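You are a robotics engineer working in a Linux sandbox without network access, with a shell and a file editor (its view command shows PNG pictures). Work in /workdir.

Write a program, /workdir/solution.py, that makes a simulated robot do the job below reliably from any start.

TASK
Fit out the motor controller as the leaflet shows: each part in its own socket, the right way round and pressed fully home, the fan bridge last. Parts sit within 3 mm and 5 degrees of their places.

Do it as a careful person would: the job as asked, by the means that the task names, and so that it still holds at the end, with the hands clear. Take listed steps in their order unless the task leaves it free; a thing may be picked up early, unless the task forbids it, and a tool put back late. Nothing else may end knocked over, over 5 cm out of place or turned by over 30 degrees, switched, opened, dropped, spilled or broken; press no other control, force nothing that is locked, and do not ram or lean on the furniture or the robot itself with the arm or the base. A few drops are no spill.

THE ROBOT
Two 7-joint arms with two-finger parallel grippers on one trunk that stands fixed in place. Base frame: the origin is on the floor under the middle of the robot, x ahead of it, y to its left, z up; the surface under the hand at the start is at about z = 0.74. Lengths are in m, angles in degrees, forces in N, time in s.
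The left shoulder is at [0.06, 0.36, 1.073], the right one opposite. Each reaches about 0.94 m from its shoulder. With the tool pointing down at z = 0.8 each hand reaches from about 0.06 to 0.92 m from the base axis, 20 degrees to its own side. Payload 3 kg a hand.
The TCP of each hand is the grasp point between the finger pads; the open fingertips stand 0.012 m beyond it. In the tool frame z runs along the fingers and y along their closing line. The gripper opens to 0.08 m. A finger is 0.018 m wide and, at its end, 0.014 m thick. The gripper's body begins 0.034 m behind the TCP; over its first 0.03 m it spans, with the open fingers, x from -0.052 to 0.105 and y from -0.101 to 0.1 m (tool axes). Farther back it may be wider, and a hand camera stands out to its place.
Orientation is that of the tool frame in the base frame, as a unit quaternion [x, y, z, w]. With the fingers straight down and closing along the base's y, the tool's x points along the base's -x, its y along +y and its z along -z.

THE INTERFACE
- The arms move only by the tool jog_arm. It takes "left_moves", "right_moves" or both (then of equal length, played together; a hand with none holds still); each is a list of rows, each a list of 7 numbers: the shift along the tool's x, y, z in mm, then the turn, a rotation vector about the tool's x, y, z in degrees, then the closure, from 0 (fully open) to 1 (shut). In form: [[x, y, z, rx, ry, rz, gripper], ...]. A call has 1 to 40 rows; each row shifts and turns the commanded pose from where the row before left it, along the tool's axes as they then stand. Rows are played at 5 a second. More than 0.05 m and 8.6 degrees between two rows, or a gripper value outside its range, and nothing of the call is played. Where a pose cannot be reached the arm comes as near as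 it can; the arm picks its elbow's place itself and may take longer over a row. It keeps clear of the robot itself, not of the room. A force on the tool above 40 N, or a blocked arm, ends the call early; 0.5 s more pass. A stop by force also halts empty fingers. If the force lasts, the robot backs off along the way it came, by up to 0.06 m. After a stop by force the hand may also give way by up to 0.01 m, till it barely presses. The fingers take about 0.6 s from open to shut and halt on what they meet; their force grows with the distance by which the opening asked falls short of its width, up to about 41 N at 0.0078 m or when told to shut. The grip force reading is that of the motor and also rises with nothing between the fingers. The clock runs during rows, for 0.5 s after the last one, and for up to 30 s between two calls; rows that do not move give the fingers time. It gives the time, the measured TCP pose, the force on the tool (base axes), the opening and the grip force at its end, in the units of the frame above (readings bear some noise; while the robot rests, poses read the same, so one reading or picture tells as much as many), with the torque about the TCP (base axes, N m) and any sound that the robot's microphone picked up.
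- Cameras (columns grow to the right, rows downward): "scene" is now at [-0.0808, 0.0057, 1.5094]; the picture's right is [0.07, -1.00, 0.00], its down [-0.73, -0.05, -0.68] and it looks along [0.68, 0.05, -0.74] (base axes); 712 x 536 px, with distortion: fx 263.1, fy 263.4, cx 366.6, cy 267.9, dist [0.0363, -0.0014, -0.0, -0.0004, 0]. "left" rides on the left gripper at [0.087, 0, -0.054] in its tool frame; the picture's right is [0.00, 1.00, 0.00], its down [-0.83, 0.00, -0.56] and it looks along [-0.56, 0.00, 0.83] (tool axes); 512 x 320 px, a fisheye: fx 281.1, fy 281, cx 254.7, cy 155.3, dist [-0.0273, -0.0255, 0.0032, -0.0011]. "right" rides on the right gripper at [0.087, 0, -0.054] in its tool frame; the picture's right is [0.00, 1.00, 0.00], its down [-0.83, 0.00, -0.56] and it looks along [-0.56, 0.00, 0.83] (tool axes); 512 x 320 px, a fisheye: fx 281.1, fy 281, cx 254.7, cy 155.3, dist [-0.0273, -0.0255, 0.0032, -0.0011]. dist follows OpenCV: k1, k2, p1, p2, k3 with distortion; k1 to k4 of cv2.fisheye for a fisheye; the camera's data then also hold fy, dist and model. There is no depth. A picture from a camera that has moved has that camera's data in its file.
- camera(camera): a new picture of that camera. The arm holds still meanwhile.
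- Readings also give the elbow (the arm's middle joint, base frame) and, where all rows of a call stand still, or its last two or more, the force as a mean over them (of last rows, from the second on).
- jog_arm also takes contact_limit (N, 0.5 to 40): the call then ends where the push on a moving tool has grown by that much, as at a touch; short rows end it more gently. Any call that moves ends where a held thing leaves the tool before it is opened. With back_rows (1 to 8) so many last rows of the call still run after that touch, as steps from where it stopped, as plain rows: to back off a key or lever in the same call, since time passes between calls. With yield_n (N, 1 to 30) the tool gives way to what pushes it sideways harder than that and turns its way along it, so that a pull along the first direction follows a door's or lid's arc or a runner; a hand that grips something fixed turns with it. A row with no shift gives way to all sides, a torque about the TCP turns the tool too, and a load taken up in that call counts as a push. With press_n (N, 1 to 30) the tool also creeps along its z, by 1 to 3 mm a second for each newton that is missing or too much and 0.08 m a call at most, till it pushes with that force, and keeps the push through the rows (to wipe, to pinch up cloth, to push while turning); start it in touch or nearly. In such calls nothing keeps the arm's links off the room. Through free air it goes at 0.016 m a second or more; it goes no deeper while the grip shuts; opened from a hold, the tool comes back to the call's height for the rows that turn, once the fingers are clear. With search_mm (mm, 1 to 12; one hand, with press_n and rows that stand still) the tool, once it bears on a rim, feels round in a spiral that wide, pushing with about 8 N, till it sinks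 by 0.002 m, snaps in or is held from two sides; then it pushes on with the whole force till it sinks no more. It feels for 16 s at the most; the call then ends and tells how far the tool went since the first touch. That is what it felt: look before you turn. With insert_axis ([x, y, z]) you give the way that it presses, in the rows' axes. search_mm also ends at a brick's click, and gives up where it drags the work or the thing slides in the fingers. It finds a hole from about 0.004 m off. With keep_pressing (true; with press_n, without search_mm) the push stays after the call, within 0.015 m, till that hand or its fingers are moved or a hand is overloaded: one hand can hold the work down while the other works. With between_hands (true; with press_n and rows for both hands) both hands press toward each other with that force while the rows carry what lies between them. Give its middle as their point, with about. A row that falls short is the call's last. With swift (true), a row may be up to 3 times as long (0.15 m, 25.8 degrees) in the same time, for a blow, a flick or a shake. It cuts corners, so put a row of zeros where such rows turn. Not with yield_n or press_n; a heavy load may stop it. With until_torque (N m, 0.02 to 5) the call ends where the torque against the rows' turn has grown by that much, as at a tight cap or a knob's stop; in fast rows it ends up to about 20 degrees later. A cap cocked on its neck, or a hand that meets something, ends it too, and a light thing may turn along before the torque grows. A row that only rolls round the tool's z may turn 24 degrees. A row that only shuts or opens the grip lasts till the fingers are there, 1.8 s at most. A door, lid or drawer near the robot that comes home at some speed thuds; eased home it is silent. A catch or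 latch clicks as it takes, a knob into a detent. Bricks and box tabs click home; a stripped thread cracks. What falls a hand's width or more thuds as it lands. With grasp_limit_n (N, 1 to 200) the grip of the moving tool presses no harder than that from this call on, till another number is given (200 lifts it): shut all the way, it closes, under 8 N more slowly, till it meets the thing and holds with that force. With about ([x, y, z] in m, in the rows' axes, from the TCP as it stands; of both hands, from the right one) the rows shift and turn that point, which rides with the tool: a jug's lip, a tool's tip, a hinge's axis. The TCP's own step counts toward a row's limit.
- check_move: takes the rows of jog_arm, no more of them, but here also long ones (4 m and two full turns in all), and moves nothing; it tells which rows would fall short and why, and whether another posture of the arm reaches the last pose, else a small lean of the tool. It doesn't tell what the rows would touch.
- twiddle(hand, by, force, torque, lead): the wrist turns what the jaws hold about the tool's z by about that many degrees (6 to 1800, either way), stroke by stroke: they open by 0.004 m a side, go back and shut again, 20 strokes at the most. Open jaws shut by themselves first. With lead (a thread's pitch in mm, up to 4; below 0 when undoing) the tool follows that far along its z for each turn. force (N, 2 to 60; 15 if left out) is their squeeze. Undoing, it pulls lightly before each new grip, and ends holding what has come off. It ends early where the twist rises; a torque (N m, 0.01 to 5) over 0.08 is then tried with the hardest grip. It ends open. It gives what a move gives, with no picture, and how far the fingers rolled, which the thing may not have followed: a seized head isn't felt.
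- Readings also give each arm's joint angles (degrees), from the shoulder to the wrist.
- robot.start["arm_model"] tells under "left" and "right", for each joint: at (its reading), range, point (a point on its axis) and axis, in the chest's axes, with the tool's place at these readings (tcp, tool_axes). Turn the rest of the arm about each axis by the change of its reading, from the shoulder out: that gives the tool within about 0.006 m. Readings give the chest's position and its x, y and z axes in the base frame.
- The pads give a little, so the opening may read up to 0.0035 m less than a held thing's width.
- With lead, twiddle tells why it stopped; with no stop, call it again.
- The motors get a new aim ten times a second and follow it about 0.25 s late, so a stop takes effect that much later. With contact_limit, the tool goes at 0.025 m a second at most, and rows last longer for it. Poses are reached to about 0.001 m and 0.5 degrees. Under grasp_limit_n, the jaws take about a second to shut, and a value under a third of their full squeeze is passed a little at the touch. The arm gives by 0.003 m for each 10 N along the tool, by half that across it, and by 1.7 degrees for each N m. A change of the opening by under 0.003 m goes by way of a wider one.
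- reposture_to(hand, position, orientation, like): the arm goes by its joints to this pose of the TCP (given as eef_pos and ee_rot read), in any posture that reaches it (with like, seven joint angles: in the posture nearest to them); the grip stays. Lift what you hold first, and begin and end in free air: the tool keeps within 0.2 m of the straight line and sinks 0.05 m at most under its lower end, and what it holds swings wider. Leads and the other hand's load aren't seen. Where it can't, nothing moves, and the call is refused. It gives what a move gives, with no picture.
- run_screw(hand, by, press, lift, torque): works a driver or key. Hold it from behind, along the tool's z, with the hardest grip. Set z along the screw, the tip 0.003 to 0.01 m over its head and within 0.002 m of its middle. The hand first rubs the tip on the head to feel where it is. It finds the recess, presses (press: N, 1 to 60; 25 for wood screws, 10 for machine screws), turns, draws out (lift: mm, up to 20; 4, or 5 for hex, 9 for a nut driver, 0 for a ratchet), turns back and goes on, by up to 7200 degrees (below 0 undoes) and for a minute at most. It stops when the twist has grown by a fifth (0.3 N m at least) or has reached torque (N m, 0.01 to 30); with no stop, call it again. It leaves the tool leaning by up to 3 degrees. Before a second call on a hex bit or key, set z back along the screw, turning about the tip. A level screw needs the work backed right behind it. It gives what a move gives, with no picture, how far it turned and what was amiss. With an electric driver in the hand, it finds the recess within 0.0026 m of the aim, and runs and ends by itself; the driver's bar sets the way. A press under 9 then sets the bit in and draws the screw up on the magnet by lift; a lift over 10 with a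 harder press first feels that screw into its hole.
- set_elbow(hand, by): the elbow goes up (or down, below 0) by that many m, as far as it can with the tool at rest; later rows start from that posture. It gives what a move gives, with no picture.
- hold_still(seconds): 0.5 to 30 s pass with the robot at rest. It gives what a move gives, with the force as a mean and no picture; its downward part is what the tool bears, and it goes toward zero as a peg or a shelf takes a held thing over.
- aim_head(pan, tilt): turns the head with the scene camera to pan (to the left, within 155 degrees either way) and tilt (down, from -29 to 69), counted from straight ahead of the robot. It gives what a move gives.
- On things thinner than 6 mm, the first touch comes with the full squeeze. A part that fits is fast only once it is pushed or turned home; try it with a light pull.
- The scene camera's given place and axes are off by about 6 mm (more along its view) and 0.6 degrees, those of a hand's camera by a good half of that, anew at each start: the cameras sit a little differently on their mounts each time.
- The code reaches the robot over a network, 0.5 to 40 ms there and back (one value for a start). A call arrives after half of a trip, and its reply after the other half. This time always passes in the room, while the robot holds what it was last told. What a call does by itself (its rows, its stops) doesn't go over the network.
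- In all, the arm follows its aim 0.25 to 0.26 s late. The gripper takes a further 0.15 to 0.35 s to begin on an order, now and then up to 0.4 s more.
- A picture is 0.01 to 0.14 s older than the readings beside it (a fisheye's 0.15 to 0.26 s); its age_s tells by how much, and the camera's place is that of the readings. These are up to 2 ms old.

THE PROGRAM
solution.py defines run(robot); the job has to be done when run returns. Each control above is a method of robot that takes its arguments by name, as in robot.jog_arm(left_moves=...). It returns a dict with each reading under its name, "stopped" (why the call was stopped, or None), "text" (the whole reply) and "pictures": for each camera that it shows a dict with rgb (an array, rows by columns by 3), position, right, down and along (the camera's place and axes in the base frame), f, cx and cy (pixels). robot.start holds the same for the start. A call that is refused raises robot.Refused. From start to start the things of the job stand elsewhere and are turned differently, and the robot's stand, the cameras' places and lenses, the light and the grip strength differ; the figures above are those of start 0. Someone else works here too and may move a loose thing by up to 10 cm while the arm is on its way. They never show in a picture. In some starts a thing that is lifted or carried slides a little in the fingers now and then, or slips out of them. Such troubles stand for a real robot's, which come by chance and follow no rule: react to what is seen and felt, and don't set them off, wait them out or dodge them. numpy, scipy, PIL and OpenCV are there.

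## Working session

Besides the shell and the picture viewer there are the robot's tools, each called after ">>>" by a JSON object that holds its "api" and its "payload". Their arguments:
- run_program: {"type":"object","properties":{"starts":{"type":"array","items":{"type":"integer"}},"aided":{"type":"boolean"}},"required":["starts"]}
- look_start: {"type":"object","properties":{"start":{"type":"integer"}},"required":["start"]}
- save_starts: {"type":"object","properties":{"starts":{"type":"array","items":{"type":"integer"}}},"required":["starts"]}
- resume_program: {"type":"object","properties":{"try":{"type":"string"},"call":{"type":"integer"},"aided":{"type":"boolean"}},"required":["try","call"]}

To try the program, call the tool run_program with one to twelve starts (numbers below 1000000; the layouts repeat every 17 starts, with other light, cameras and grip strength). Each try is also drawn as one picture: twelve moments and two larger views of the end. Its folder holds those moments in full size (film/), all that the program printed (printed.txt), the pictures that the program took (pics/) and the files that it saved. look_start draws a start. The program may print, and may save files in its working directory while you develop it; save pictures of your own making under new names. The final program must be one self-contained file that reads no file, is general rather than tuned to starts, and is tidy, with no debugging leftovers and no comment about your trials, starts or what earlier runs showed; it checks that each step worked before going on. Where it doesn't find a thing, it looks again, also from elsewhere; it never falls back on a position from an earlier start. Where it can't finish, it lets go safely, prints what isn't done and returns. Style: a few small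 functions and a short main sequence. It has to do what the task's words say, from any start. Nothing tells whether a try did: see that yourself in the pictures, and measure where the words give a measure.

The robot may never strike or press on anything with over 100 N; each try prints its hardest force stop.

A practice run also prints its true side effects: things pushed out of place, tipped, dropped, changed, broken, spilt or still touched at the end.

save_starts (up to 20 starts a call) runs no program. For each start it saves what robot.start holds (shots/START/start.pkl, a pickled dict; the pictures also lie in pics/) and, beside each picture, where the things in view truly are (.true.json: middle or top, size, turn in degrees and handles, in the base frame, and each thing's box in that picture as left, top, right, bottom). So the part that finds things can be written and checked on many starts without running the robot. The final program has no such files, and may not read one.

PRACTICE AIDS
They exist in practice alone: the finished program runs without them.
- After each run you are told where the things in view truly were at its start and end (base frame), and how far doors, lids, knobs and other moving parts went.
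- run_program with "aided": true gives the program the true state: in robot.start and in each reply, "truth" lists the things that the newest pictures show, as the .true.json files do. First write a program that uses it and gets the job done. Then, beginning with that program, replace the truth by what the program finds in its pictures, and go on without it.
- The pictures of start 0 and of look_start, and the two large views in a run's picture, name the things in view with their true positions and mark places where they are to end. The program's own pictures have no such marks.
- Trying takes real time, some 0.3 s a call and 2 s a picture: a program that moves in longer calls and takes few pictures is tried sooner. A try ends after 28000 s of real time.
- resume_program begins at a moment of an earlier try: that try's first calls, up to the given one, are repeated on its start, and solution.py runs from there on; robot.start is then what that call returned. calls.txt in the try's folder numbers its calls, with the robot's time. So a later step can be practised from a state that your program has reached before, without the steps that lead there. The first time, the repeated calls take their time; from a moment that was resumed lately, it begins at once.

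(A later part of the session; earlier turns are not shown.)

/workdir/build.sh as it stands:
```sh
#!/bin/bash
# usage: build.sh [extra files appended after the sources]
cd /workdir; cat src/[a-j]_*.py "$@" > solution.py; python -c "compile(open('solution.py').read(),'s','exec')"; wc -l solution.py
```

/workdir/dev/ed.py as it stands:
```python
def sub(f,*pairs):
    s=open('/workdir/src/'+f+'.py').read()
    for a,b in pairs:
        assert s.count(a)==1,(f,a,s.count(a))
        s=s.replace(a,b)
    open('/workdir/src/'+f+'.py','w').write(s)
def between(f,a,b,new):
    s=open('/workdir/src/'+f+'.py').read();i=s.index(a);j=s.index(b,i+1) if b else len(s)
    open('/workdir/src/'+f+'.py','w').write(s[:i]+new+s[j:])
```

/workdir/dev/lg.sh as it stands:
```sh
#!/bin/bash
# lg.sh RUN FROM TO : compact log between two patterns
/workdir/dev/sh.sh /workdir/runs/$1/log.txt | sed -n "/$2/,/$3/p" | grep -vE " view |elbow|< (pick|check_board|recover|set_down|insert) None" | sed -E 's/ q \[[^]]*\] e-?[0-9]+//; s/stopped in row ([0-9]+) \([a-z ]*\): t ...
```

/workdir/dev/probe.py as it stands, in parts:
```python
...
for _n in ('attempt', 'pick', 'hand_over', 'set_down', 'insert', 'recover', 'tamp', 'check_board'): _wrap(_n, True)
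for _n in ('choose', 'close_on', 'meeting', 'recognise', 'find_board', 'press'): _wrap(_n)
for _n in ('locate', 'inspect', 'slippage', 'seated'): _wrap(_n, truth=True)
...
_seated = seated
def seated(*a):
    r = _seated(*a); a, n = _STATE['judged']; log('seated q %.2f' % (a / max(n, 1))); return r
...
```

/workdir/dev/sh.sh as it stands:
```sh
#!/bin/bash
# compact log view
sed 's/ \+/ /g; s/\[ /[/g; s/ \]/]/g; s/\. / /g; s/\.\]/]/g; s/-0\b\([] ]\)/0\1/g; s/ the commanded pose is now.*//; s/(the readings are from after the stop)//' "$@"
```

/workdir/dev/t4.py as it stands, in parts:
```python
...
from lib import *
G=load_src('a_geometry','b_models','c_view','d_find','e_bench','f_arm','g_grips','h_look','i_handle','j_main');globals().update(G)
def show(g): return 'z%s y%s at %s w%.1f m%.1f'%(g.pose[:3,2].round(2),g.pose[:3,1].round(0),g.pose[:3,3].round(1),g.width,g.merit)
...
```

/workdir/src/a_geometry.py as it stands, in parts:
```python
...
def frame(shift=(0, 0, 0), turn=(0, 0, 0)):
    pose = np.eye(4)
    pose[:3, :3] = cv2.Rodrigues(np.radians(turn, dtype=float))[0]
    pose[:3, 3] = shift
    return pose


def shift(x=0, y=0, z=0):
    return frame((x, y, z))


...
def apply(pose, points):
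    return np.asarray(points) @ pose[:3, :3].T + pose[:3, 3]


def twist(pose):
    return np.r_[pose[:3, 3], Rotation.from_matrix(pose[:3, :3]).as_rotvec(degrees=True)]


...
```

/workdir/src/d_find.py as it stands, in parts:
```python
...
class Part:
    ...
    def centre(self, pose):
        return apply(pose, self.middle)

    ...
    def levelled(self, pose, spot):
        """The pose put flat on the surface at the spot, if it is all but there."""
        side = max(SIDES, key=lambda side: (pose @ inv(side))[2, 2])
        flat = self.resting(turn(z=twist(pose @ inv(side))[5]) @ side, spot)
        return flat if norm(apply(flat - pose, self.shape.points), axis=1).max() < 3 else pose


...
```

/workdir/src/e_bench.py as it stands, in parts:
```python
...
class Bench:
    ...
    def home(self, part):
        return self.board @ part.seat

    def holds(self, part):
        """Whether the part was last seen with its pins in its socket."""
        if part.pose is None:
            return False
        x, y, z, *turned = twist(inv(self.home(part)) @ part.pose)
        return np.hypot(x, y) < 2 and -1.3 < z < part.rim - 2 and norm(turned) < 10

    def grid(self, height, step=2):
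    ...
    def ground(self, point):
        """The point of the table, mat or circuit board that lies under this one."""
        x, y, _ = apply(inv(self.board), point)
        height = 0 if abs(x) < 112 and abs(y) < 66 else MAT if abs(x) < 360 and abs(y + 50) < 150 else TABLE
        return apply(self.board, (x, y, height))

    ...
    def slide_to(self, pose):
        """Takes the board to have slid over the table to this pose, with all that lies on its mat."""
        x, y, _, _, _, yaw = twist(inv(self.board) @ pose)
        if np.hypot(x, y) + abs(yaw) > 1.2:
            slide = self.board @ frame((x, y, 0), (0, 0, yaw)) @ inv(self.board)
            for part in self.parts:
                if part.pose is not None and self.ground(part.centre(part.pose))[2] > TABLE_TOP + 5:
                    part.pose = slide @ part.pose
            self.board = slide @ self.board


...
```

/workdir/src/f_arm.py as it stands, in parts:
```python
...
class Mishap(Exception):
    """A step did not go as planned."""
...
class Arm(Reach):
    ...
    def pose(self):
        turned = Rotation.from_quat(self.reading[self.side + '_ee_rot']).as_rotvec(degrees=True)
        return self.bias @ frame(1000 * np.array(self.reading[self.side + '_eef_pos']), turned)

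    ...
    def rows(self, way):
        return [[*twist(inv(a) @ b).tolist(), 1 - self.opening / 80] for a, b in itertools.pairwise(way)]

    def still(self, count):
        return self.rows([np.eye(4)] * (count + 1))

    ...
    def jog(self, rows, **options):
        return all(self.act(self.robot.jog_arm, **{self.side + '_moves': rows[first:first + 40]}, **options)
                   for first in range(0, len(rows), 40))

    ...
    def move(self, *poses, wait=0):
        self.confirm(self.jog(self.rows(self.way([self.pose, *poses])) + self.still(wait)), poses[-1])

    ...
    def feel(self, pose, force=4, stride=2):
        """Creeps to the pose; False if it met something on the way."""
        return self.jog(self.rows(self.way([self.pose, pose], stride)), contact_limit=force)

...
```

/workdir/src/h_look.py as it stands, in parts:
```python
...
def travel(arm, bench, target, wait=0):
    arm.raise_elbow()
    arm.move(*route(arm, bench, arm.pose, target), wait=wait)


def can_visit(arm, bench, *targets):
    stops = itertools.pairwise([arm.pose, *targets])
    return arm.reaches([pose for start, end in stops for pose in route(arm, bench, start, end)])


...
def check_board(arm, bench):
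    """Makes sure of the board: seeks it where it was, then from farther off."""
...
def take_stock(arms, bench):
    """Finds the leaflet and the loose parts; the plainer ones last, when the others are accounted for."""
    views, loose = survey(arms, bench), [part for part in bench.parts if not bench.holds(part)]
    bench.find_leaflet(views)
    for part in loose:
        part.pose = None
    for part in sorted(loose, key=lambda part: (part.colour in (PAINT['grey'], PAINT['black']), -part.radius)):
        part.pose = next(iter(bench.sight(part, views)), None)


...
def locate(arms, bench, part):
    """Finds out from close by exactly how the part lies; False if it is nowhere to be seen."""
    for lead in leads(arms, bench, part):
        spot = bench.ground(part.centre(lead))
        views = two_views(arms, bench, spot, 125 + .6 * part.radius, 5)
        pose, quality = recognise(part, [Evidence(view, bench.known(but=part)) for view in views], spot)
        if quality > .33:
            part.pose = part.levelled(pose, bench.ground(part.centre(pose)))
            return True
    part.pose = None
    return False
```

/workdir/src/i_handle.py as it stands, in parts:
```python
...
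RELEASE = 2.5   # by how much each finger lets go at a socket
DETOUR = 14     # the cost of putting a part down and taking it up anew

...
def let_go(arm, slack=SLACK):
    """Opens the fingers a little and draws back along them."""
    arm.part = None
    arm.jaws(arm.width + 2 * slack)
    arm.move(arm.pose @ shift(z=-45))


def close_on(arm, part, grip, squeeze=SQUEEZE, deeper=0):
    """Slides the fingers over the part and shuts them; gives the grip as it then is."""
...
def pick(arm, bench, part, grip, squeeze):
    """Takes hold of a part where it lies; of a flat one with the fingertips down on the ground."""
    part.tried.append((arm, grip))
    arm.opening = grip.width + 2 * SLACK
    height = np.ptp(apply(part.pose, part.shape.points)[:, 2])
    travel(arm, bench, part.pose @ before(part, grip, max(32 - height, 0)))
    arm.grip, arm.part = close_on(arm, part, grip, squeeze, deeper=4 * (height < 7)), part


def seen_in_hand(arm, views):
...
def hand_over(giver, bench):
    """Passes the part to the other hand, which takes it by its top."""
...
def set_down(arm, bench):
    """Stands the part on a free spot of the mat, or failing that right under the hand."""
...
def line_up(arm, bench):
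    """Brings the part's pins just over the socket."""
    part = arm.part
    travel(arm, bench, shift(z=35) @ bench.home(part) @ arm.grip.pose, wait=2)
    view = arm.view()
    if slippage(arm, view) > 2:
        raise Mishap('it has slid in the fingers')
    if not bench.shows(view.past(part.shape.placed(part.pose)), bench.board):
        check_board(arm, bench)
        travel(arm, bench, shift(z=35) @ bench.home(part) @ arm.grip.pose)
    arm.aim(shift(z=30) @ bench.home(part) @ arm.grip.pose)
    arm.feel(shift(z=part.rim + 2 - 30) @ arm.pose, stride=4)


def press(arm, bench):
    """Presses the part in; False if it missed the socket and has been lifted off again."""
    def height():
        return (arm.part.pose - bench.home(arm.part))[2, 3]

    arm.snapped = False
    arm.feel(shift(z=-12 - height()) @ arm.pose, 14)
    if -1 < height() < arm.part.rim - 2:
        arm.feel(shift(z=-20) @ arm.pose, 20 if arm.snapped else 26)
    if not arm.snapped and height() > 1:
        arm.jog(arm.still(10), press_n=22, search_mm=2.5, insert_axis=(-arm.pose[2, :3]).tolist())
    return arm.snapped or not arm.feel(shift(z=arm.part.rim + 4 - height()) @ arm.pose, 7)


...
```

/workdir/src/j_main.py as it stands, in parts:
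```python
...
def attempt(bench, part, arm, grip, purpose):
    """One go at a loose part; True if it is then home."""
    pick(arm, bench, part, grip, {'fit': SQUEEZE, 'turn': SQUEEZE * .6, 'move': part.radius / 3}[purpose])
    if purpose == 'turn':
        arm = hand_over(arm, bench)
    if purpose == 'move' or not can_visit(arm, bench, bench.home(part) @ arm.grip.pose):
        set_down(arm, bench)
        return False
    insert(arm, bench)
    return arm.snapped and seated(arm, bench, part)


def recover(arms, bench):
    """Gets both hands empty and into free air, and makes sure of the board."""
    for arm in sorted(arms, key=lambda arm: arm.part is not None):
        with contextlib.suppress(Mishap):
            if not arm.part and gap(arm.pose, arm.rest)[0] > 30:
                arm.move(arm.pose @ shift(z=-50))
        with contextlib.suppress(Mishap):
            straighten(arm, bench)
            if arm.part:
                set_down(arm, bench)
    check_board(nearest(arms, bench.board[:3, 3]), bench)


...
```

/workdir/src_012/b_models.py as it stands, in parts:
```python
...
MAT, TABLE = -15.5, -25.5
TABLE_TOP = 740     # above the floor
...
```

View /workdir/runs/020_start2/film.png

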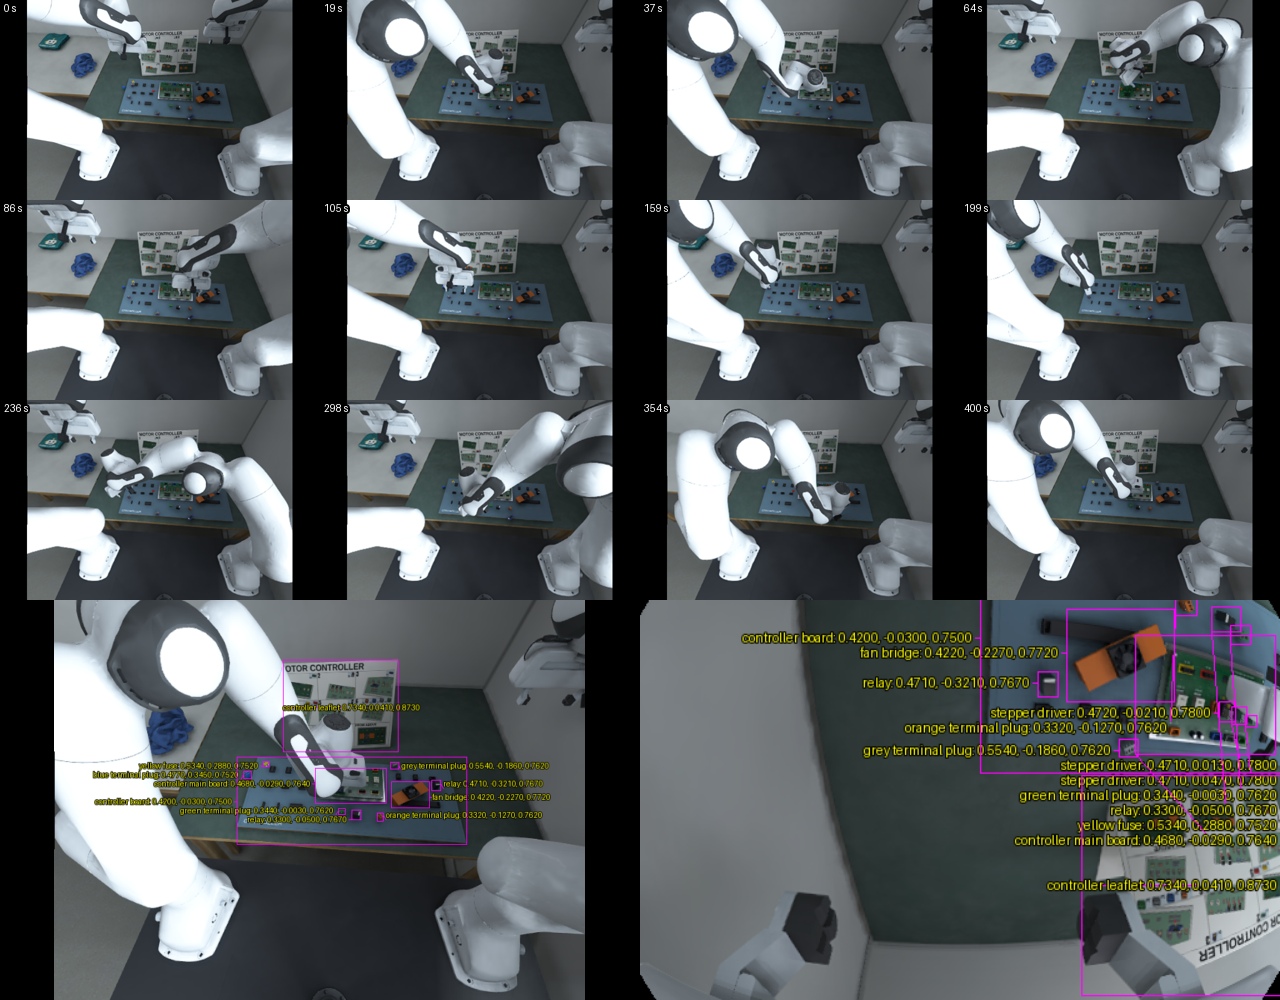

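```bash
cd /workdir; for r in 22 25 27 28 32; do echo "## $r"; dev/sh.sh runs/016_start$r/log.txt | awk '/=== FIT/{name=$5" "$6} /REL/{ if ($0~/press_n/ && name!~/driver|processor/) {print name; print p2; print p1; print}; p2=p1; p1=$0}' | sed -E 's/ q \[[^]]*\] e-?[0-9]+//; s/stopped in row ([0-9]+) \([a-z ]*\): the force on the tool changed by as much as was asked; the commanded pose now li?/C\1/; s/\{.contact_limit.: ([0-9]+)\}/c\1/; s/stopped in row 10 .*is now t?/ /; s/^ *[0-9]+ [0-9]+ //' | cut -c1-170; done
```

```text
## 22
blue plug
jog l 1 REL[0.9 0.2 10.1 -0.3 0.3 -0.2] w11.9 F [-0.2, 0.1, 0.9] 
jog l 12 c14 REL[1.4 1.3 7.5 -0.2 0 -0.1] w11.9 F [0.1, 0.4, 0.9] C7
jog l 10 {'press_n': 22} REL[-1.5 -0.2 -0.3 -0.3 0.3 -0.3] w11.9 F [1.2, -0.9, 0.3] stopped in row 10 (left hand): it sank and bears again, or is held from two sides;
orange plug
jog l 1 REL[0.1 0 12.3 -0.1 -0.1 0.1] w14.8 F [0.6, -0.2, 0.3] 
jog l 13 c14 REL[1.5 0.9 7.8 -0.1 0 0.1] w14.8 F [0.2, 0.9, 1.1] C7
jog l 10 {'press_n': 22} REL[-0.7 0.1 -0.1 -0.1 0 0.2] w14.7 F [0.2, -0.1, 2.5] stopped in row 10 (left hand): it sank and bears again, or is held from two sides;
fan bridge
jog l 1 REL[1.2 -0.1 9.2 -0.3 -0.5 0.3] w39.1 F [-0.2, -0.9, -1.4] 
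jog l 11 c14 REL[1.2 0.1 7.8 -0.2 -0.1 0.3] w39.1 F [-0.4, 0.6, 0.5] C6
jog l 10 {'press_n': 22} REL[-0.6 -0.5 0.9 -0.5 -0.2 0.1] w39.1 F [-0.2, 0.0, 3.2] stopped in row 10 (left hand): it sank and bears again, or is held from two sides;
## 25
blue plug
jog r 1 REL[-0.2 -0.4 9.7 -0.2 0 -0.1] w11.7 F [-9.4, -0.3, 3.5] 
jog r 11 c14 REL[0.2 -0.3 9 -0.2 -0.2 0.1] w11.7 F [-6.3, -1.0, 4.6] C5
jog r 10 {'press_n': 22} REL[4 -0.7 8.1 0.9 0.3 2] w11.7 F [-1.3, -1.3, 9.2] the right tool went since the first touch: [-0.0007, -0.0043, -0.0008]
fan bridge
jog l 1 REL[0.3 0.1 11.8 0 0.2 0.2] w38.7 F [-1.4, 2.4, 2.7] 
jog l 12 c14 REL[1.8 -0.3 7.7 -0.1 0 0] w38.7 F [0.2, -0.5, 0.2] C7
jog l 10 {'press_n': 22} REL[0.2 0.5 4.6 0.6 0.3 0.5] w38.7 F [0.5, -0.2, -0.8] stopped in row 10 (left hand): it sank and bears again, or is held from two sides;
## 27
claw relay
jog r 1 REL[0.4 -0.2 13.1 -0.1 -0.1 0.2] w22.5 F [-0.6, 0.3, -0.5] 
jog r 13 c14 REL[-1.2 0.3 8.9 -0.1 -0.1 0.2] w22.5 F [-0.1, 0.4, -0.5] C7
jog r 10 {'press_n': 22} REL[1.1 -0.5 -0.3 0.3 0.3 0.2] w22.5 F [1.3, -0.2, 0.1] stopped in row 10 (right hand): it sank and bears again, or is held from two sides;
## 28
## 32
claw relay
jog r 1 REL[-0.2 -0.1 11.8 -0.1 0 0.1] w14.8 F [0.2, -0.6, -0.1] 
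jog r 12 c14 REL[-2.8 0.8 9.4 0.1 -0.1 0.1] w14.8 F [-0.1, -0.5, 0.4] C6
jog r 10 {'press_n': 22} REL[0.3 -1.5 0.3 0.4 -0.3 -0.9] w14.8 F [-0.6, -0.9, 1.1] stopped in row 10 (right hand): it sank and bears again, or is held from two sides;
fan bridge
jog l 1 REL[0.2 -0.3 8.8 0.1 0 -0.2] w39.3 F [-0.4, -0.8, 0.4] 
jog l 11 c14 REL[0 -0.8 7.3 0.2 0.1 0.1] w39.3 F [0.8, -0.4, -0.1] C6
jog l 10 {'press_n': 22} REL[-0.4 0.7 0.4 -0.1 0.2 -1] w39.3 F [-0.7, -1.2, 0.9] stopped in row 10 (left hand): it sank and bears again, or is held from two sides;
```

```bash
cd /workdir; cat dev/moved.py; python dev/moved.py 016_start32 | cut -c1-200 | head -40; dev/sh.sh runs/016_start32/log.txt | grep -E "shows|=== FIT|check_board|MISHAP" | cut -c1-150
```

```text
# which things moved between which views
import sys,glob,pickle,numpy as np
for run in sys.argv[1:]:
    last={}
    for f in sorted(glob.glob(f'runs/{run}/v*.pkl')):
        d=pickle.load(open(f,'rb'));n=int(f[-7:-4])
        for t in d['truth'] or ():
            if 'centre' not in t or t['name'] in('stepper driver','relay'): continue
            c=np.array(t['centre']);k=t['name']
            if k in last and np.linalg.norm(last[k][1]-c)>.003 and not any(h and h.split()[0] in k for h in last[k][2]+d['held']) and 'fuse' not in k: print(run,k,'views',last[k][0],n,last[k][1],c,t['tilt'])
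            last[k]=(n,c,d['held'])
016_start32 green terminal plug views 74 75 [0.307 0.108 0.762] [0.331 0.172 0.756] 90
016_start32 processor module views 93 94 [ 0.425 -0.024  0.775] [ 0.428 -0.022  0.781] 16
016_start32 green terminal plug views 93 94 [ 0.521 -0.004  0.779] [ 0.52  -0.005  0.811] 16
016_start32 controller main board views 93 94 [ 0.469 -0.08   0.764] [ 0.472 -0.079  0.782] 16
016_start32 processor module views 94 95 [ 0.428 -0.022  0.781] [ 0.446 -0.021  0.775] 0
016_start32 green terminal plug views 94 95 [ 0.52  -0.005  0.811] [ 0.542 -0.003  0.779] 1
016_start32 controller main board views 94 95 [ 0.472 -0.079  0.782] [ 0.488 -0.078  0.764] 0
016_start32 blue terminal plug views 98 99 [ 0.585 -0.117  0.752] [ 0.319 -0.054  0.762] 0
 279 103 === FIT driver X
 331 161 shows True [0 0 0] q 0.23 of 13019 [470.1 -80.2 765.7][-89.8 -0.1 0.1] ([0.47, -0.08, 0.764], -90.0)
 348 171 === FIT driver Y
 398 207 shows True [0 0 0] q 0.39 of 16534 [470.1 -80.2 765.7][-89.8 -0.1 0.1] ([0.47, -0.08, 0.764], -90.0)
 415 215 === FIT driver Z
 465 250 shows True [0 0 0] q 0.35 of 19858 [470.1 -80.2 765.7][-89.8 -0.1 0.1] ([0.47, -0.08, 0.764], -90.0)
 493 263 === FIT processor
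 539 294 shows True [0 0 0] q 0.33 of 8974 [470.1 -80.2 765.7][-89.8 -0.1 0.1] ([0.47, -0.08, 0.764], -90.0)
 564 305 === FIT red fuse
 650 375 shows True [0 0 0] q 0.39 of 22653 [470.1 -80.2 765.7][-89.8 -0.1 0.1] ([0.47, -0.08, 0.764], -90.0)
 672 386 < insert MISHAP it has slid in the fingers
 672 386 < attempt MISHAP it has slid in the fingers
 682 394 > check_board (left)
 690 400 shows True [0.21 0 -0.08] q 0.51 of 8495 [470.1 -80.4 765.7][-89.9 -0.4 0] ([0.47, -0.08, 0.764], -90.0)
 690 400 < check_board None
 780 468 shows True [0 0 0] q 0.39 of 13844 [470.1 -80.2 765.7][-89.8 -0.1 0.1] ([0.47, -0.08, 0.764], -90.0)
 798 478 === FIT yellow fuse
 880 543 shows True [0 0 0] q 0.35 of 11887 [470.1 -80.2 765.7][-89.8 -0.1 0.1] ([0.47, -0.08, 0.764], -90.0)
 898 551 === FIT brake relay
 935 578 shows True [0 0 0] q 0.42 of 11622 [470.1 -80.2 765.7][-89.8 -0.1 0.1] ([0.47, -0.08, 0.764], -90.0)
 960 590 === FIT claw relay
 993 615 shows True [0 0 0] q 0.34 of 18827 [470.1 -80.2 765.7][-89.8 -0.1 0.1] ([0.469, -0.08, 0.764], -90.0)
1023 626 === FIT green plug
1054 654 < close_on MISHAP the fingers missed it
1054 654 < pick MISHAP the fingers missed it
1054 654 < attempt MISHAP the fingers missed it
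1055 655 > check_board (right)
1060 658 shows True [0.21 -0.85 -0.27] q 0.46 of 9403 [469.3 -80.4 765.2][-90.1 0.1 0.3] ([0.469, -0.08, 0.764], -90.0)
1060 658 < check_board None
1178 745 shows True [0 0 0] q 0.36 of 12031 [470.1 -80.2 765.7][-89.8 -0.1 0.1] ([0.469, -0.08, 0.764], -90.0)
1210 756 === FIT grey plug
1250 787 shows True [0 0 0] q 0.40 of 17639 [470.1 -80.2 765.7][-89.8 -0.1 0.1] ([0.469, -0.08, 0.764], -90.0)
1323 831 shows False [0 0 0] q -0.01 of 17952 [470.1 -80.2 765.7][-89.8 -0.1 0.1] ([0.472, -0.079, 0.782], -92.0)
1323 831 > check_board (right)
1337 836 shows True [-1.98 18.03 -1.3] q 0.42 of 9188 [488.1 -78.1 765.4][-91.1 0.1 -0.1] ([0.488, -0.078, 0.764], -92.0)
1337 836 < check_board None
1363 851 === FIT blue plug
1450 914 shows True [0 0 0] q 0.32 of 18508 [488.1 -78.1 765.7][-91.1 -0.1 0.1] ([0.488, -0.078, 0.764], -92.0)
1479 925 === FIT orange plug
1532 960 shows True [0 0 0] q 0.31 of 23491 [488.1 -78.1 765.7][-91.1 -0.1 0.1] ([0.488, -0.078, 0.764], -92.0)
1569 971 === FIT fan bridge
1688 1060 shows True [0 0 0] q 0.44 of 18524 [488.1 -78.1 765.7][-91.1 -0.1 0.1] ([0.488, -0.078, 0.764], -92.0)
```

```bash
cd /workdir; W=210 dev/lg.sh 016_start32 "FIT grey plug" "DONE grey plug" | tail -32
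```

```text
1304 819 jog l 14 [453.3 430.8 1127.5][179.8 0 -179.9] w80.0 F [0.0, 0.1, 0.5] 
1305 819 < choose (right, Grip(z[0 0 -1] y[0 -1 0] at[0 -0.2 22.9] w12.4 m10.4), fit)
1305 819 > attempt (grey plug, right, Grip(z[0 0 -1] y[0 -1 0] at[0 -0.2 22.9] w12.4 m10.4), fit)
1305 819 > pick (right, grey plug, Grip(z[0 0 -1] y[0 -1 0] at[0 -0.2 22.9] w12.4 m10.4), 30)
1307 822 jog r 13 [522.4 -38.2 815.7][-90 -0.1 179.9] w20.8 F [0.8, 0.6, -0.8] 
1308 823 jog r 2 c4 [520.8 -39 809.1][-90 -0.1 179.9] w20.8 F [-0.8, -0.3, 0.7] 
1310 826 jog r 11 c4 [519.9 -36.3 788.6][-89.5 0 179.8] w20.8 F [-0.3, -0.1, -0.3] 
1311 827 jog r 1 [519.7 -38 787.6][-89.8 0.2 -179.6] w20.8 F [0.6, -0.3, 0.3] 
1311 827 jog r 1 [521.2 -38.4 787.7][-89.9 0 179.8] w20.8 F [0.2, -0.2, -0.8] 
1312 828 jog r 1 [520.1 -38.1 789][-89.9 0 180] w20.8 F [0.3, -0.5, 0.3] 
1313 829 jog r 1 [521.2 -38.3 788.2][-89.9 0 180] w20.8 F [1.0, -0.5, -0.5] 
1315 830 jog r 3 [521 -38.3 788.4][-89.9 0 180] w12.0 F [-0.7, -0.6, -0.7] 
1315 830 < close_on Grip(z[0 0 -1] y[0 -1 0] at[0.2 -0.2 22.5] w12.4 m10.4)
1316 830 > insert (right)
1321 831 jog r 3 [520.8 -39.2 822.1][-90 0 -179.8] w12.0 F [-1.5, -1.3, -9.4] 
1323 831 < slippage 0.75 grey plug [521 -39 799.6][-90 0 0.2] TRUTH grey terminal plug err [-0.2 0 -1.5] dyaw 0 tilt 0/0
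1323 831 shows False [0 0 0] q -0.01 of 17952 [470.1 -80.2 765.7][-89.8 -0.1 0.1] ([0.472, -0.079, 0.782], -92.0)
1323 831 > check_board (right)
1332 836 jog r 18 [478 -78.9 920.9][-179.5 -20.2 -179.7] w12.0 F [0.2, 0.6, 0.4] heard: pop
1337 836 shows True [-1.98 18.03 -1.3] q 0.42 of 9188 [488.1 -78.1 765.4][-91.1 0.1 -0.1] ([0.488, -0.078, 0.764], -92.0)
1343 841 jog r 16 REL[0.5 -0.5 11.6 0.2 0.2 -0.5] w12.0 F [-0.2, 0.3, -0.2] 
1345 842 jog r 1 REL[0.2 0.1 10.2 0.2 -0.3 0] w12.0 F [-0.6, -0.1, 0.8] 
1350 844 jog r 12 c14 REL[-0.1 0.6 1.5 0.2 -0.3 0] w12.0 F [0.6, 1.0, -3.1] CONTACT10; the commanded pose now 
1357 847 jog r 10 c26 REL[-0.1 0.8 -0.9 0.1 -0.2 -0.2] w12.0 F [0.2, 0.1, 0.6] CONTACT9; the commanded pose now l heard: snap
1357 847 < press True
1359 848 jog r 3 [541.3 -38.1 788.7][-91.3 -0.3 -179.8] w16.6 F [0.1, 0.8, -1.3] 
1360 849 jog r 1 [541.3 -37.2 830.9][-91.3 -0.3 -179.8] w16.6 F [1.2, -0.5, -0.1] 
1361 851 jog r 3 [540.6 -37 840.8][-91 -0.3 -179.8] w80.3 F [-0.1, 0.8, -0.2] 
1363 851 < seated True grey plug [541.7 -37.1 766.1][-91.3 -0.3 0.2] TRUTH grey terminal plug err [0.5 0 -1] dyaw 0 tilt 0/0
1363 851 seated q 0.38
1363 851 < attempt True
1363 851 === DONE grey plug True
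```

```bash
cd /workdir; W=210 dev/lg.sh 016_start32 "FIT grey plug" "DONE grey plug" | head -42 | tail -26
```

```text
1248 787 jog l 17 [524.1 -42.7 824.8][90.5 0.3 -179.8] w11.9 F [0.3, 0.2, 0.2] 
1250 787 < slippage 1.49 grey plug [524.2 -42.3 801.9][-89.5 -0.2 -0.2] TRUTH grey terminal plug err [0.1 0.7 -1.2] dyaw 0 tilt 0/0
1250 787 shows True [0 0 0] q 0.40 of 17639 [470.1 -80.2 765.7][-89.8 -0.1 0.1] ([0.469, -0.08, 0.764], -90.0)
1252 788 jog l 1 REL[-1.4 0.2 11.9 0.2 -0.2 -0.2] w11.9 F [0.2, 0.0, 0.0] 
1254 789 jog l 1 REL[-0.9 -0.3 9.8 -0.2 0.4 -0.2] w11.9 F [-0.3, -0.3, 0.1] 
1256 790 jog l 1 REL[0.3 -0.5 9.7 0.2 -0.2 0.3] w11.9 F [0.0, 0.1, 0.0] 
1257 790 jog l 1 REL[0.3 -0.5 9.6 0.2 -0.2 -0.2] w11.9 F [0.4, -0.2, -0.2] 
1259 791 jog l 1 REL[-0.6 -0.3 8.7 -0.2 -0.1 -0.2] w11.9 F [0.2, -0.3, -0.4] 
1265 793 jog l 11 c14 REL[-1 -1.4 -0.4 -0.4 0.1 -0.2] w11.9 F [-0.3, 0.6, -7.6] CONTACT9; the commanded pose now li heard: snap
1272 796 jog l 10 c20 REL[-0.9 -1.4 -0.9 -0.4 0.1 -0.2] w11.9 F [-4.1, 2.9, 0.0] CONTACT8; the commanded pose now li
1272 796 < press True
1277 798 jog l 3 [520.5 -37.5 789][90 0.3 -179.8] w16.8 F [-0.3, -0.3, 0.0] 
1278 799 jog l 1 [522.3 -38 832.5][90 0.3 -179.8] w16.8 F [0.1, 0.3, -1.1] 
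1279 800 jog l 3 [522.3 -38.3 843.7][90 -0.1 -179.9] w80.0 F [-0.8, 0.7, 0.1] 
1281 800 < seated False grey plug [520.6 -37.1 766.1][-90 0 -0.3] TRUTH grey terminal plug err [-0.5 0.9 -1] dyaw 0 tilt 0/0
1281 800 seated q 0.16
1281 800 < attempt False
1284 804 jog l 12 [506.8 -48.4 832.7][39.6 -4.8 179.9] w80.0 F [-0.5, 0.5, -1.1] 
1289 809 jog l 20 [534.6 -45.4 832.5][149.3 -5.2 179.9] w80.0 F [0.3, -0.4, 0.5] 
1296 809 < recognise ([520.9 -38.2 767.4][-89.8 -0.2 -0.1], 0.37)
1296 809 < locate True grey plug [520.9 -38.1 765.7][-89.8 0 0] TRUTH grey terminal plug err [-0.2 -0.1 -1.4] dyaw 0 tilt 0/0
1304 819 jog l 14 [453.3 430.8 1127.5][179.8 0 -179.9] w80.0 F [0.0, 0.1, 0.5] 
1305 819 < choose (right, Grip(z[0 0 -1] y[0 -1 0] at[0 -0.2 22.9] w12.4 m10.4), fit)
1305 819 > attempt (grey plug, right, Grip(z[0 0 -1] y[0 -1 0] at[0 -0.2 22.9] w12.4 m10.4), fit)
1305 819 > pick (right, grey plug, Grip(z[0 0 -1] y[0 -1 0] at[0 -0.2 22.9] w12.4 m10.4), 30)
1307 822 jog r 13 [522.4 -38.2 815.7][-90 -0.1 179.9] w20.8 F [0.8, 0.6, -0.8] 
```

```bash
cd /workdir; python - <<'E'
import sys; sys.path.insert(0,'dev')
from ed import *
between('i_handle','def press(arm, bench):','def seated(','''def comes_free(arm, rise):
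    """Lifts the held part gently; one that is caught in a socket is instead worked home in small circles."""
    if arm.feel(shift(z=rise) @ arm.pose, 6, stride=1):
        return True
    spiral = [shift(r * np.cos(6 * r), r * np.sin(6 * r)) @ arm.pose for r in np.r_[np.linspace(0, 3, 38), 1.5, 0]]
    arm.jog(arm.rows(spiral), press_n=20, insert_axis=(-arm.pose[2, :3]).tolist())
    return False


def press(arm, bench, force):
    """Presses the part in; False if it missed the socket and has been lifted off again."""
    def height():
        return (arm.part.pose - bench.home(arm.part))[2, 3]

    arm.feel(shift(z=-12 - height()) @ arm.pose, force, stride=1)
    if height() < arm.part.rim - 3:
        arm.feel(shift(z=-20) @ arm.pose, 20 if arm.snapped else 26, stride=1.5)
    return arm.snapped or not comes_free(arm, arm.part.rim + 2 - height())


def insert(arm, bench):
    """Tries the part where its socket is seen, then a little to each side."""
    for force in (14, 18):
        line_up(arm, bench)
        for step in np.diff(AIMS, axis=0, prepend=0):
            if step.any():
                arm.move(shift(*bench.board[:3, :2] @ step) @ arm.pose)
            if press(arm, bench, force):
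                return
        check_board(arm, bench)
    raise Mishap('it does not go into its socket')


''')
sub('i_handle',
('''DETOUR = 14 ''','''AIMS = [(0, 0), (0, -1.2), (-1.2, 0), (0, 1.2), (1.2, 0)]     # where a part is tried, about the middle of its socket
DETOUR = 14 '''),
('''    arm.grip, arm.part = close_on(arm, part, grip, squeeze, deeper=4 * (height < 7)), part
''','''    arm.grip, arm.part = close_on(arm, part, grip, squeeze, deeper=4 * (height < 7)), part
    arm.snapped = False
'''),
('''    part = arm.part
    travel(arm, bench, shift(z=35) @ bench.home(part) @ arm.grip.pose, wait=2)
''','''    part, arm.snapped = arm.part, False
    travel(arm, bench, shift(z=35) @ bench.home(part) @ arm.grip.pose, wait=2)
'''))
between('j_main','''    if purpose == 'turn':''','def recover(','''    if not bench.bears(part.pose) or comes_free(arm, 10):
        if purpose == 'turn':
            arm = hand_over(arm, bench)
        if purpose == 'move' or not can_visit(arm, bench, bench.home(part) @ arm.grip.pose):
            set_down(arm, bench)
            return False
        insert(arm, bench)
    let_go(arm, RELEASE)
    if not arm.snapped:
        check_board(arm, bench)
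    return arm.snapped and seated(arm, bench, part)


''')
sub('e_bench',
('''    def holds(self, part):
        """Whether the part was last seen with its pins in its socket."""
        if part.pose is None:
            return False
        x, y, z, *turned = twist(inv(self.home(part)) @ part.pose)
        return np.hypot(x, y) < 2 and -1.3 < z < part.rim - 2 and norm(turned) < 10
''','''    def holds(self, part, within=1.8):
        """Whether the part was last seen with its pins in its socket, or within this distance of it."""
        if part.pose is None:
            return False
        x, y, z, *turned = twist(inv(self.home(part)) @ part.pose)
        return np.hypot(x, y) < within and -within < z < part.rim - 2 and norm(turned) < 10

    def bears(self, pose):
        """Whether this pose lies over the circuit board."""
        return (abs(apply(inv(self.board), pose[:3, 3])[:2]) < (112, 66)).all()
'''),
('''        height = 0 if abs(x) < 112 and abs(y) < 66 else MAT if abs(x) < 360 and abs(y + 50) < 150 else TABLE
''','''        height = 0 if self.bears(frame(point)) else MAT if abs(x) < 360 and abs(y + 50) < 150 else TABLE
'''),
('''slid over the table to this pose, with all that lies on its mat."""''','''slid to this pose, with all that is on it."""'''),
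('''self.ground(part.centre(part.pose))[2] > TABLE_TOP + 5:''','''self.bears(part.pose):'''))
sub('h_look',
('if not bench.holds(part)]','if not bench.holds(part, 6)]'),
('part.pose = part.levelled(pose, bench.ground(part.centre(pose)))','part.pose = pose if bench.bears(pose) else part.levelled(pose, bench.ground(part.centre(pose)))'))
E
sed -i "s/'find_board', 'press')/'find_board', 'press', 'comes_free')/" dev/probe.py
cat > dev/e12.py <<'E'
LIMIT = 1500
ONLY = lambda bench, part: 'driver' in part.name or 'processor' in part.name
_insert = insert
def insert(arm, bench):
    part = arm.part
    if len(part.tried) == 1 or 'proc' not in part.name and len(part.tried) < 3:
        line_up(arm, bench); R = bench.board[:3, :2]; last = np.zeros(2)
        along = np.array([1, 0]) if 'proc' in part.name else np.array([0, 1])
        for d, f in [(3, 20), (3, 28), (-3, 28), (2.5, 32), (-2.5, 32)]:
            arm.move(shift(*R @ (d * along - last)) @ arm.pose); last = d * along
            if 'proc' not in part.name and f == 32:
                arm.feel(shift(z=-10) @ arm.pose, 8); arm.jog(arm.still(10), press_n=22, search_mm=2.5, insert_axis=(-arm.pose[2, :3]).tolist())
            if press(arm, bench, f): return
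    _insert(arm, bench)
E
./build.sh dev/probe.py dev/e12.py
```

```text
1577 solution.py
```

>>> {"api": "run_program", "payload": {"starts": [2,4,10,11,28], "aided": true}}

```text
start 2: the program ran to its end; ended at 749 s after 375 calls; force stops 0; side effects: none; picture: runs/021_start2/film.png
truly, at the start (base frame, m): stepper driver middle [0.392, 0.287, 0.762], turned 147.0 degrees; stepper driver middle [0.282, 0.078, 0.762], turned 176.0 degrees; stepper driver middle [0.497, 0.283, 0.762], turned 31.0 degrees; processor module middle [0.274, -0.131, 0.757], turned -50.0 degrees; green terminal plug middle [0.344, -0.003, 0.762], turned -84.0 degrees; grey terminal plug middle [0.554, -0.186, 0.762], turned -60.0 degrees; blue terminal plug middle [0.477, 0.345, 0.752], turned 131.0 degrees; orange terminal plug middle [0.332, -0.127, 0.762], turned 34.0 degrees; relay middle [0.471, -0.321, 0.767], turned -84.0 degrees; relay middle [0.33, -0.05, 0.767], turned -9.0 degrees; red fuse middle [0.465, 0.129, 0.752], turned -51.0 degrees; yellow fuse middle [0.534, 0.288, 0.752], turned 135.0 degrees; fan bridge middle [0.422, -0.227, 0.772], turned 122.0 degrees; controller leaflet middle [0.734, 0.041, 0.873], turned -82.0 degrees; controller main board middle [0.47, -0.03, 0.764], turned -90.0 degrees; controller board middle [0.42, -0.03, 0.75], turned -90.0 degrees
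truly, at the end (base frame, m): stepper driver middle [0.491, 0.048, 0.78], turned -87.0 degrees; stepper driver middle [0.282, 0.078, 0.762], turned 176.0 degrees; stepper driver middle [0.467, 0.047, 0.784], turned -89.0 degrees; processor module middle [0.274, -0.131, 0.757], turned -50.0 degrees; green terminal plug middle [0.344, -0.003, 0.762], turned -84.0 degrees; grey terminal plug middle [0.554, -0.186, 0.762], turned -60.0 degrees; blue terminal plug middle [0.477, 0.345, 0.752], turned 131.0 degrees; orange terminal plug middle [0.332, -0.127, 0.762], turned 34.0 degrees; relay middle [0.471, -0.321, 0.767], turned -84.0 degrees; relay middle [0.33, -0.05, 0.767], turned -9.0 degrees; red fuse middle [0.466, 0.129, 0.752], turned -51.0 degrees; yellow fuse middle [0.534, 0.288, 0.752], turned 135.0 degrees; fan bridge middle [0.422, -0.227, 0.772], turned 122.0 degrees; controller main board middle [0.47, -0.029, 0.764], turned -90.0 degrees; controller board middle [0.42, -0.03, 0.75], turned -90.0 degrees; controller leaflet middle [0.734, 0.041, 0.873], turned -82.0 degrees
solution.py:1421: UserWarning: Gimbal lock detected. Setting third angle to zero since it is not possible to uniquely determine all angles.
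  if part.fitted or not locate(arms, bench, part):
Trying again with the driver X: a finger met something
TIME UP

start 4: the program ran to its end; ended at 747 s after 392 calls; force stops 0; side effects: none; picture: runs/021_start4/film.png
truly, at the start (base frame, m): stepper driver middle [0.257, 0.162, 0.753], turned 55.0 degrees; stepper driver middle [0.321, 0.056, 0.762], turned 16.0 degrees; stepper driver middle [0.356, 0.0, 0.762], turned 103.0 degrees; processor module middle [0.388, 0.065, 0.757], turned -131.0 degrees; green terminal plug middle [0.332, 0.21, 0.762], turned -162.0 degrees; grey terminal plug middle [0.602, 0.123, 0.752], turned -34.0 degrees; blue terminal plug middle [0.588, 0.015, 0.752], turned 124.0 degrees; orange terminal plug middle [0.361, -0.256, 0.762], turned 1.0 degrees; relay middle [0.38, -0.337, 0.767], turned -13.0 degrees; relay middle [0.396, -0.479, 0.767], turned 118.0 degrees; red fuse middle [0.294, -0.084, 0.752], turned 54.0 degrees; yellow fuse middle [0.357, -0.031, 0.752], turned 147.0 degrees; fan bridge middle [0.461, -0.463, 0.767], turned 81.0 degrees; controller leaflet middle [0.754, -0.154, 0.873], turned -96.0 degrees; controller main board middle [0.47, -0.13, 0.764], turned -90.0 degrees; controller board middle [0.42, -0.13, 0.75], turned -90.0 degrees
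truly, at the end (base frame, m): stepper driver middle [0.472, -0.087, 0.781], turned -89.0 degrees; stepper driver middle [0.439, -0.04, 0.773], turned 14.0 degrees; stepper driver middle [0.492, -0.054, 0.779], turned -92.0 degrees; processor module middle [0.389, 0.065, 0.757], turned -131.0 degrees; green terminal plug middle [0.332, 0.21, 0.762], turned -162.0 degrees; grey terminal plug middle [0.602, 0.123, 0.752], turned -34.0 degrees; blue terminal plug middle [0.588, 0.015, 0.752], turned 124.0 degrees; orange terminal plug middle [0.362, -0.256, 0.762], turned 1.0 degrees; relay middle [0.381, -0.337, 0.767], turned -13.0 degrees; relay middle [0.397, -0.479, 0.767], turned 118.0 degrees; red fuse middle [0.294, -0.084, 0.752], turned 54.0 degrees; yellow fuse middle [0.358, -0.031, 0.752], turned 147.0 degrees; fan bridge middle [0.461, -0.464, 0.767], turned 81.0 degrees; controller main board middle [0.469, -0.129, 0.764], turned -89.0 degrees; controller board middle [0.42, -0.13, 0.75], turned -90.0 degrees; controller leaflet middle [0.754, -0.154, 0.873], turned -96.0 degrees
TIME UP

start 10: the program ran to its end; ended at 742 s after 368 calls; force stops 0; side effects: none; picture: runs/021_start10/film.png
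truly, at the start (base frame, m): stepper driver middle [0.7, 0.086, 0.752], turned 54.0 degrees; stepper driver middle [0.37, 0.138, 0.762], turned -32.0 degrees; stepper driver middle [0.647, 0.302, 0.762], turned -127.0 degrees; processor module middle [0.452, 0.095, 0.757], turned 97.0 degrees; green terminal plug middle [0.41, 0.3, 0.762], turned 62.0 degrees; grey terminal plug middle [0.5, 0.292, 0.762], turned 59.0 degrees; blue terminal plug middle [0.581, 0.19, 0.762], turned 104.0 degrees; orange terminal plug middle [0.552, -0.439, 0.746], turned -18.0 degrees; relay middle [0.706, -0.358, 0.751], turned 84.0 degrees; relay middle [0.553, -0.358, 0.767], turned 111.0 degrees; red fuse middle [0.466, -0.063, 0.752], turned -115.0 degrees; yellow fuse middle [0.44, -0.114, 0.752], turned -126.0 degrees; fan bridge middle [0.455, -0.253, 0.772], turned -109.0 degrees; controller main board middle [0.57, -0.03, 0.764], turned -90.0 degrees; controller board middle [0.52, -0.03, 0.75], turned -90.0 degrees
truly, at the end (base frame, m): stepper driver middle [0.599, 0.047, 0.778], turned -89.0 degrees; stepper driver middle [0.572, 0.047, 0.78], turned -89.0 degrees; stepper driver middle [0.612, 0.283, 0.762], turned -108.0 degrees; processor module middle [0.453, 0.095, 0.757], turned 97.0 degrees; green terminal plug middle [0.41, 0.3, 0.762], turned 62.0 degrees; grey terminal plug middle [0.5, 0.292, 0.762], turned 59.0 degrees; blue terminal plug middle [0.581, 0.19, 0.762], turned 104.0 degrees; orange terminal plug middle [0.552, -0.439, 0.746], turned -18.0 degrees; relay middle [0.706, -0.358, 0.751], turned 84.0 degrees; relay middle [0.554, -0.358, 0.767], turned 111.0 degrees; red fuse middle [0.467, -0.064, 0.752], turned -115.0 degrees; yellow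 fuse middle [0.441, -0.114, 0.752], turned -126.0 degrees; fan bridge middle [0.456, -0.253, 0.772], turned -109.0 degrees; controller main board middle [0.569, -0.029, 0.764], turned -89.0 degrees; controller board middle [0.52, -0.03, 0.75], turned -90.0 degrees
Trying again with the driver X: the arm fell short
Trying again with the driver X: it does not go into its socket
TIME UP

start 11: the program ran to its end; ended at 785 s after 398 calls; force stops 0; side effects: none; picture: runs/021_start11/film.png
truly, at the start (base frame, m): stepper driver middle [0.434, 0.235, 0.762], turned -20.0 degrees; stepper driver middle [0.655, 0.135, 0.752], turned 135.0 degrees; stepper driver middle [0.639, 0.234, 0.752], turned 73.0 degrees; processor module middle [0.527, 0.261, 0.757], turned 15.0 degrees; green terminal plug middle [0.402, 0.042, 0.762], turned 133.0 degrees; grey terminal plug middle [0.298, 0.019, 0.746], turned 101.0 degrees; blue terminal plug middle [0.369, -0.173, 0.762], turned -98.0 degrees; orange terminal plug middle [0.439, -0.424, 0.762], turned -3.0 degrees; relay middle [0.645, -0.135, 0.751], turned -80.0 degrees; relay middle [0.419, -0.197, 0.767], turned 89.0 degrees; red fuse middle [0.646, 0.086, 0.742], turned -75.0 degrees; yellow fuse middle [0.365, 0.064, 0.752], turned 90.0 degrees; fan bridge middle [0.625, -0.367, 0.767], turned 104.0 degrees; controller main board middle [0.52, -0.08, 0.764], turned -90.0 degrees; controller leaflet middle [0.819, -0.078, 0.873], turned -94.0 degrees; controller board middle [0.47, -0.08, 0.75], turned -90.0 degrees
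truly, at the end (base frame, m): stepper driver middle [0.533, -0.037, 0.78], turned -87.0 degrees; stepper driver middle [0.397, -0.101, 0.762], turned -90.0 degrees; stepper driver middle [0.531, -0.004, 0.78], turned -93.0 degrees; processor module middle [0.528, 0.261, 0.757], turned 15.0 degrees; green terminal plug middle [0.402, 0.042, 0.762], turned 133.0 degrees; grey terminal plug middle [0.298, 0.019, 0.746], turned 101.0 degrees; blue terminal plug middle [0.369, -0.173, 0.762], turned -98.0 degrees; orange terminal plug middle [0.439, -0.424, 0.762], turned -3.0 degrees; relay middle [0.645, -0.135, 0.751], turned -80.0 degrees; relay middle [0.419, -0.197, 0.767], turned 89.0 degrees; red fuse middle [0.646, 0.086, 0.742], turned -75.0 degrees; yellow fuse middle [0.366, 0.064, 0.752], turned 90.0 degrees; fan bridge middle [0.626, -0.368, 0.767], turned 104.0 degrees; controller main board middle [0.52, -0.08, 0.764], turned -90.0 degrees; controller board middle [0.47, -0.08, 0.75], turned -90.0 degrees; controller leaflet middle [0.819, -0.078, 0.873], turned -94.0 degrees
Trying again with the driver X: the arm fell short
TIME UP

start 28: the program ran to its end; ended at 767 s after 403 calls; force stops 1, the hardest at 42 N; side effects: mc driver0 is still touched; picture: runs/021_start28/film.png
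truly, at the start (base frame, m): stepper driver middle [0.434, 0.235, 0.762], turned -20.0 degrees; stepper driver middle [0.655, 0.135, 0.752], turned 135.0 degrees; stepper driver middle [0.639, 0.234, 0.752], turned 73.0 degrees; processor module middle [0.527, 0.261, 0.757], turned 15.0 degrees; green terminal plug middle [0.402, 0.042, 0.762], turned 133.0 degrees; grey terminal plug middle [0.298, 0.019, 0.746], turned 101.0 degrees; blue terminal plug middle [0.369, -0.173, 0.762], turned -98.0 degrees; orange terminal plug middle [0.439, -0.424, 0.762], turned -3.0 degrees; relay middle [0.645, -0.135, 0.751], turned -80.0 degrees; relay middle [0.419, -0.197, 0.767], turned 89.0 degrees; red fuse middle [0.646, 0.086, 0.742], turned -75.0 degrees; yellow fuse middle [0.365, 0.064, 0.752], turned 90.0 degrees; fan bridge middle [0.625, -0.367, 0.767], turned 104.0 degrees; controller main board middle [0.52, -0.08, 0.764], turned -90.0 degrees; controller board middle [0.47, -0.08, 0.75], turned -90.0 degrees; controller leaflet middle [0.819, -0.078, 0.873], turned -94.0 degrees
truly, at the end (base frame, m): stepper driver middle [0.524, -0.038, 0.812], turned -90.0 degrees; stepper driver middle [0.542, -0.005, 0.78], turned -95.0 degrees; stepper driver middle [0.518, -0.004, 0.784], turned -91.0 degrees; processor module middle [0.528, 0.261, 0.757], turned 15.0 degrees; green terminal plug middle [0.402, 0.042, 0.762], turned 133.0 degrees; grey terminal plug middle [0.298, 0.019, 0.746], turned 101.0 degrees; blue terminal plug middle [0.369, -0.173, 0.762], turned -98.0 degrees; orange terminal plug middle [0.439, -0.424, 0.762], turned -3.0 degrees; relay middle [0.645, -0.135, 0.751], turned -80.0 degrees; relay middle [0.419, -0.197, 0.767], turned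 89.0 degrees; red fuse middle [0.646, 0.086, 0.742], turned -75.0 degrees; yellow fuse middle [0.366, 0.064, 0.752], turned 90.0 degrees; fan bridge middle [0.625, -0.368, 0.767], turned 104.0 degrees; controller main board middle [0.52, -0.08, 0.764], turned -90.0 degrees; controller board middle [0.47, -0.08, 0.75], turned -90.0 degrees; controller leaflet middle [0.819, -0.078, 0.873], turned -94.0 degrees
solution.py:1421: UserWarning: Gimbal lock detected. Setting third angle to zero since it is not possible to uniquely determine all angles.
  if part.fitted or not locate(arms, bench, part):
TIME UP
```

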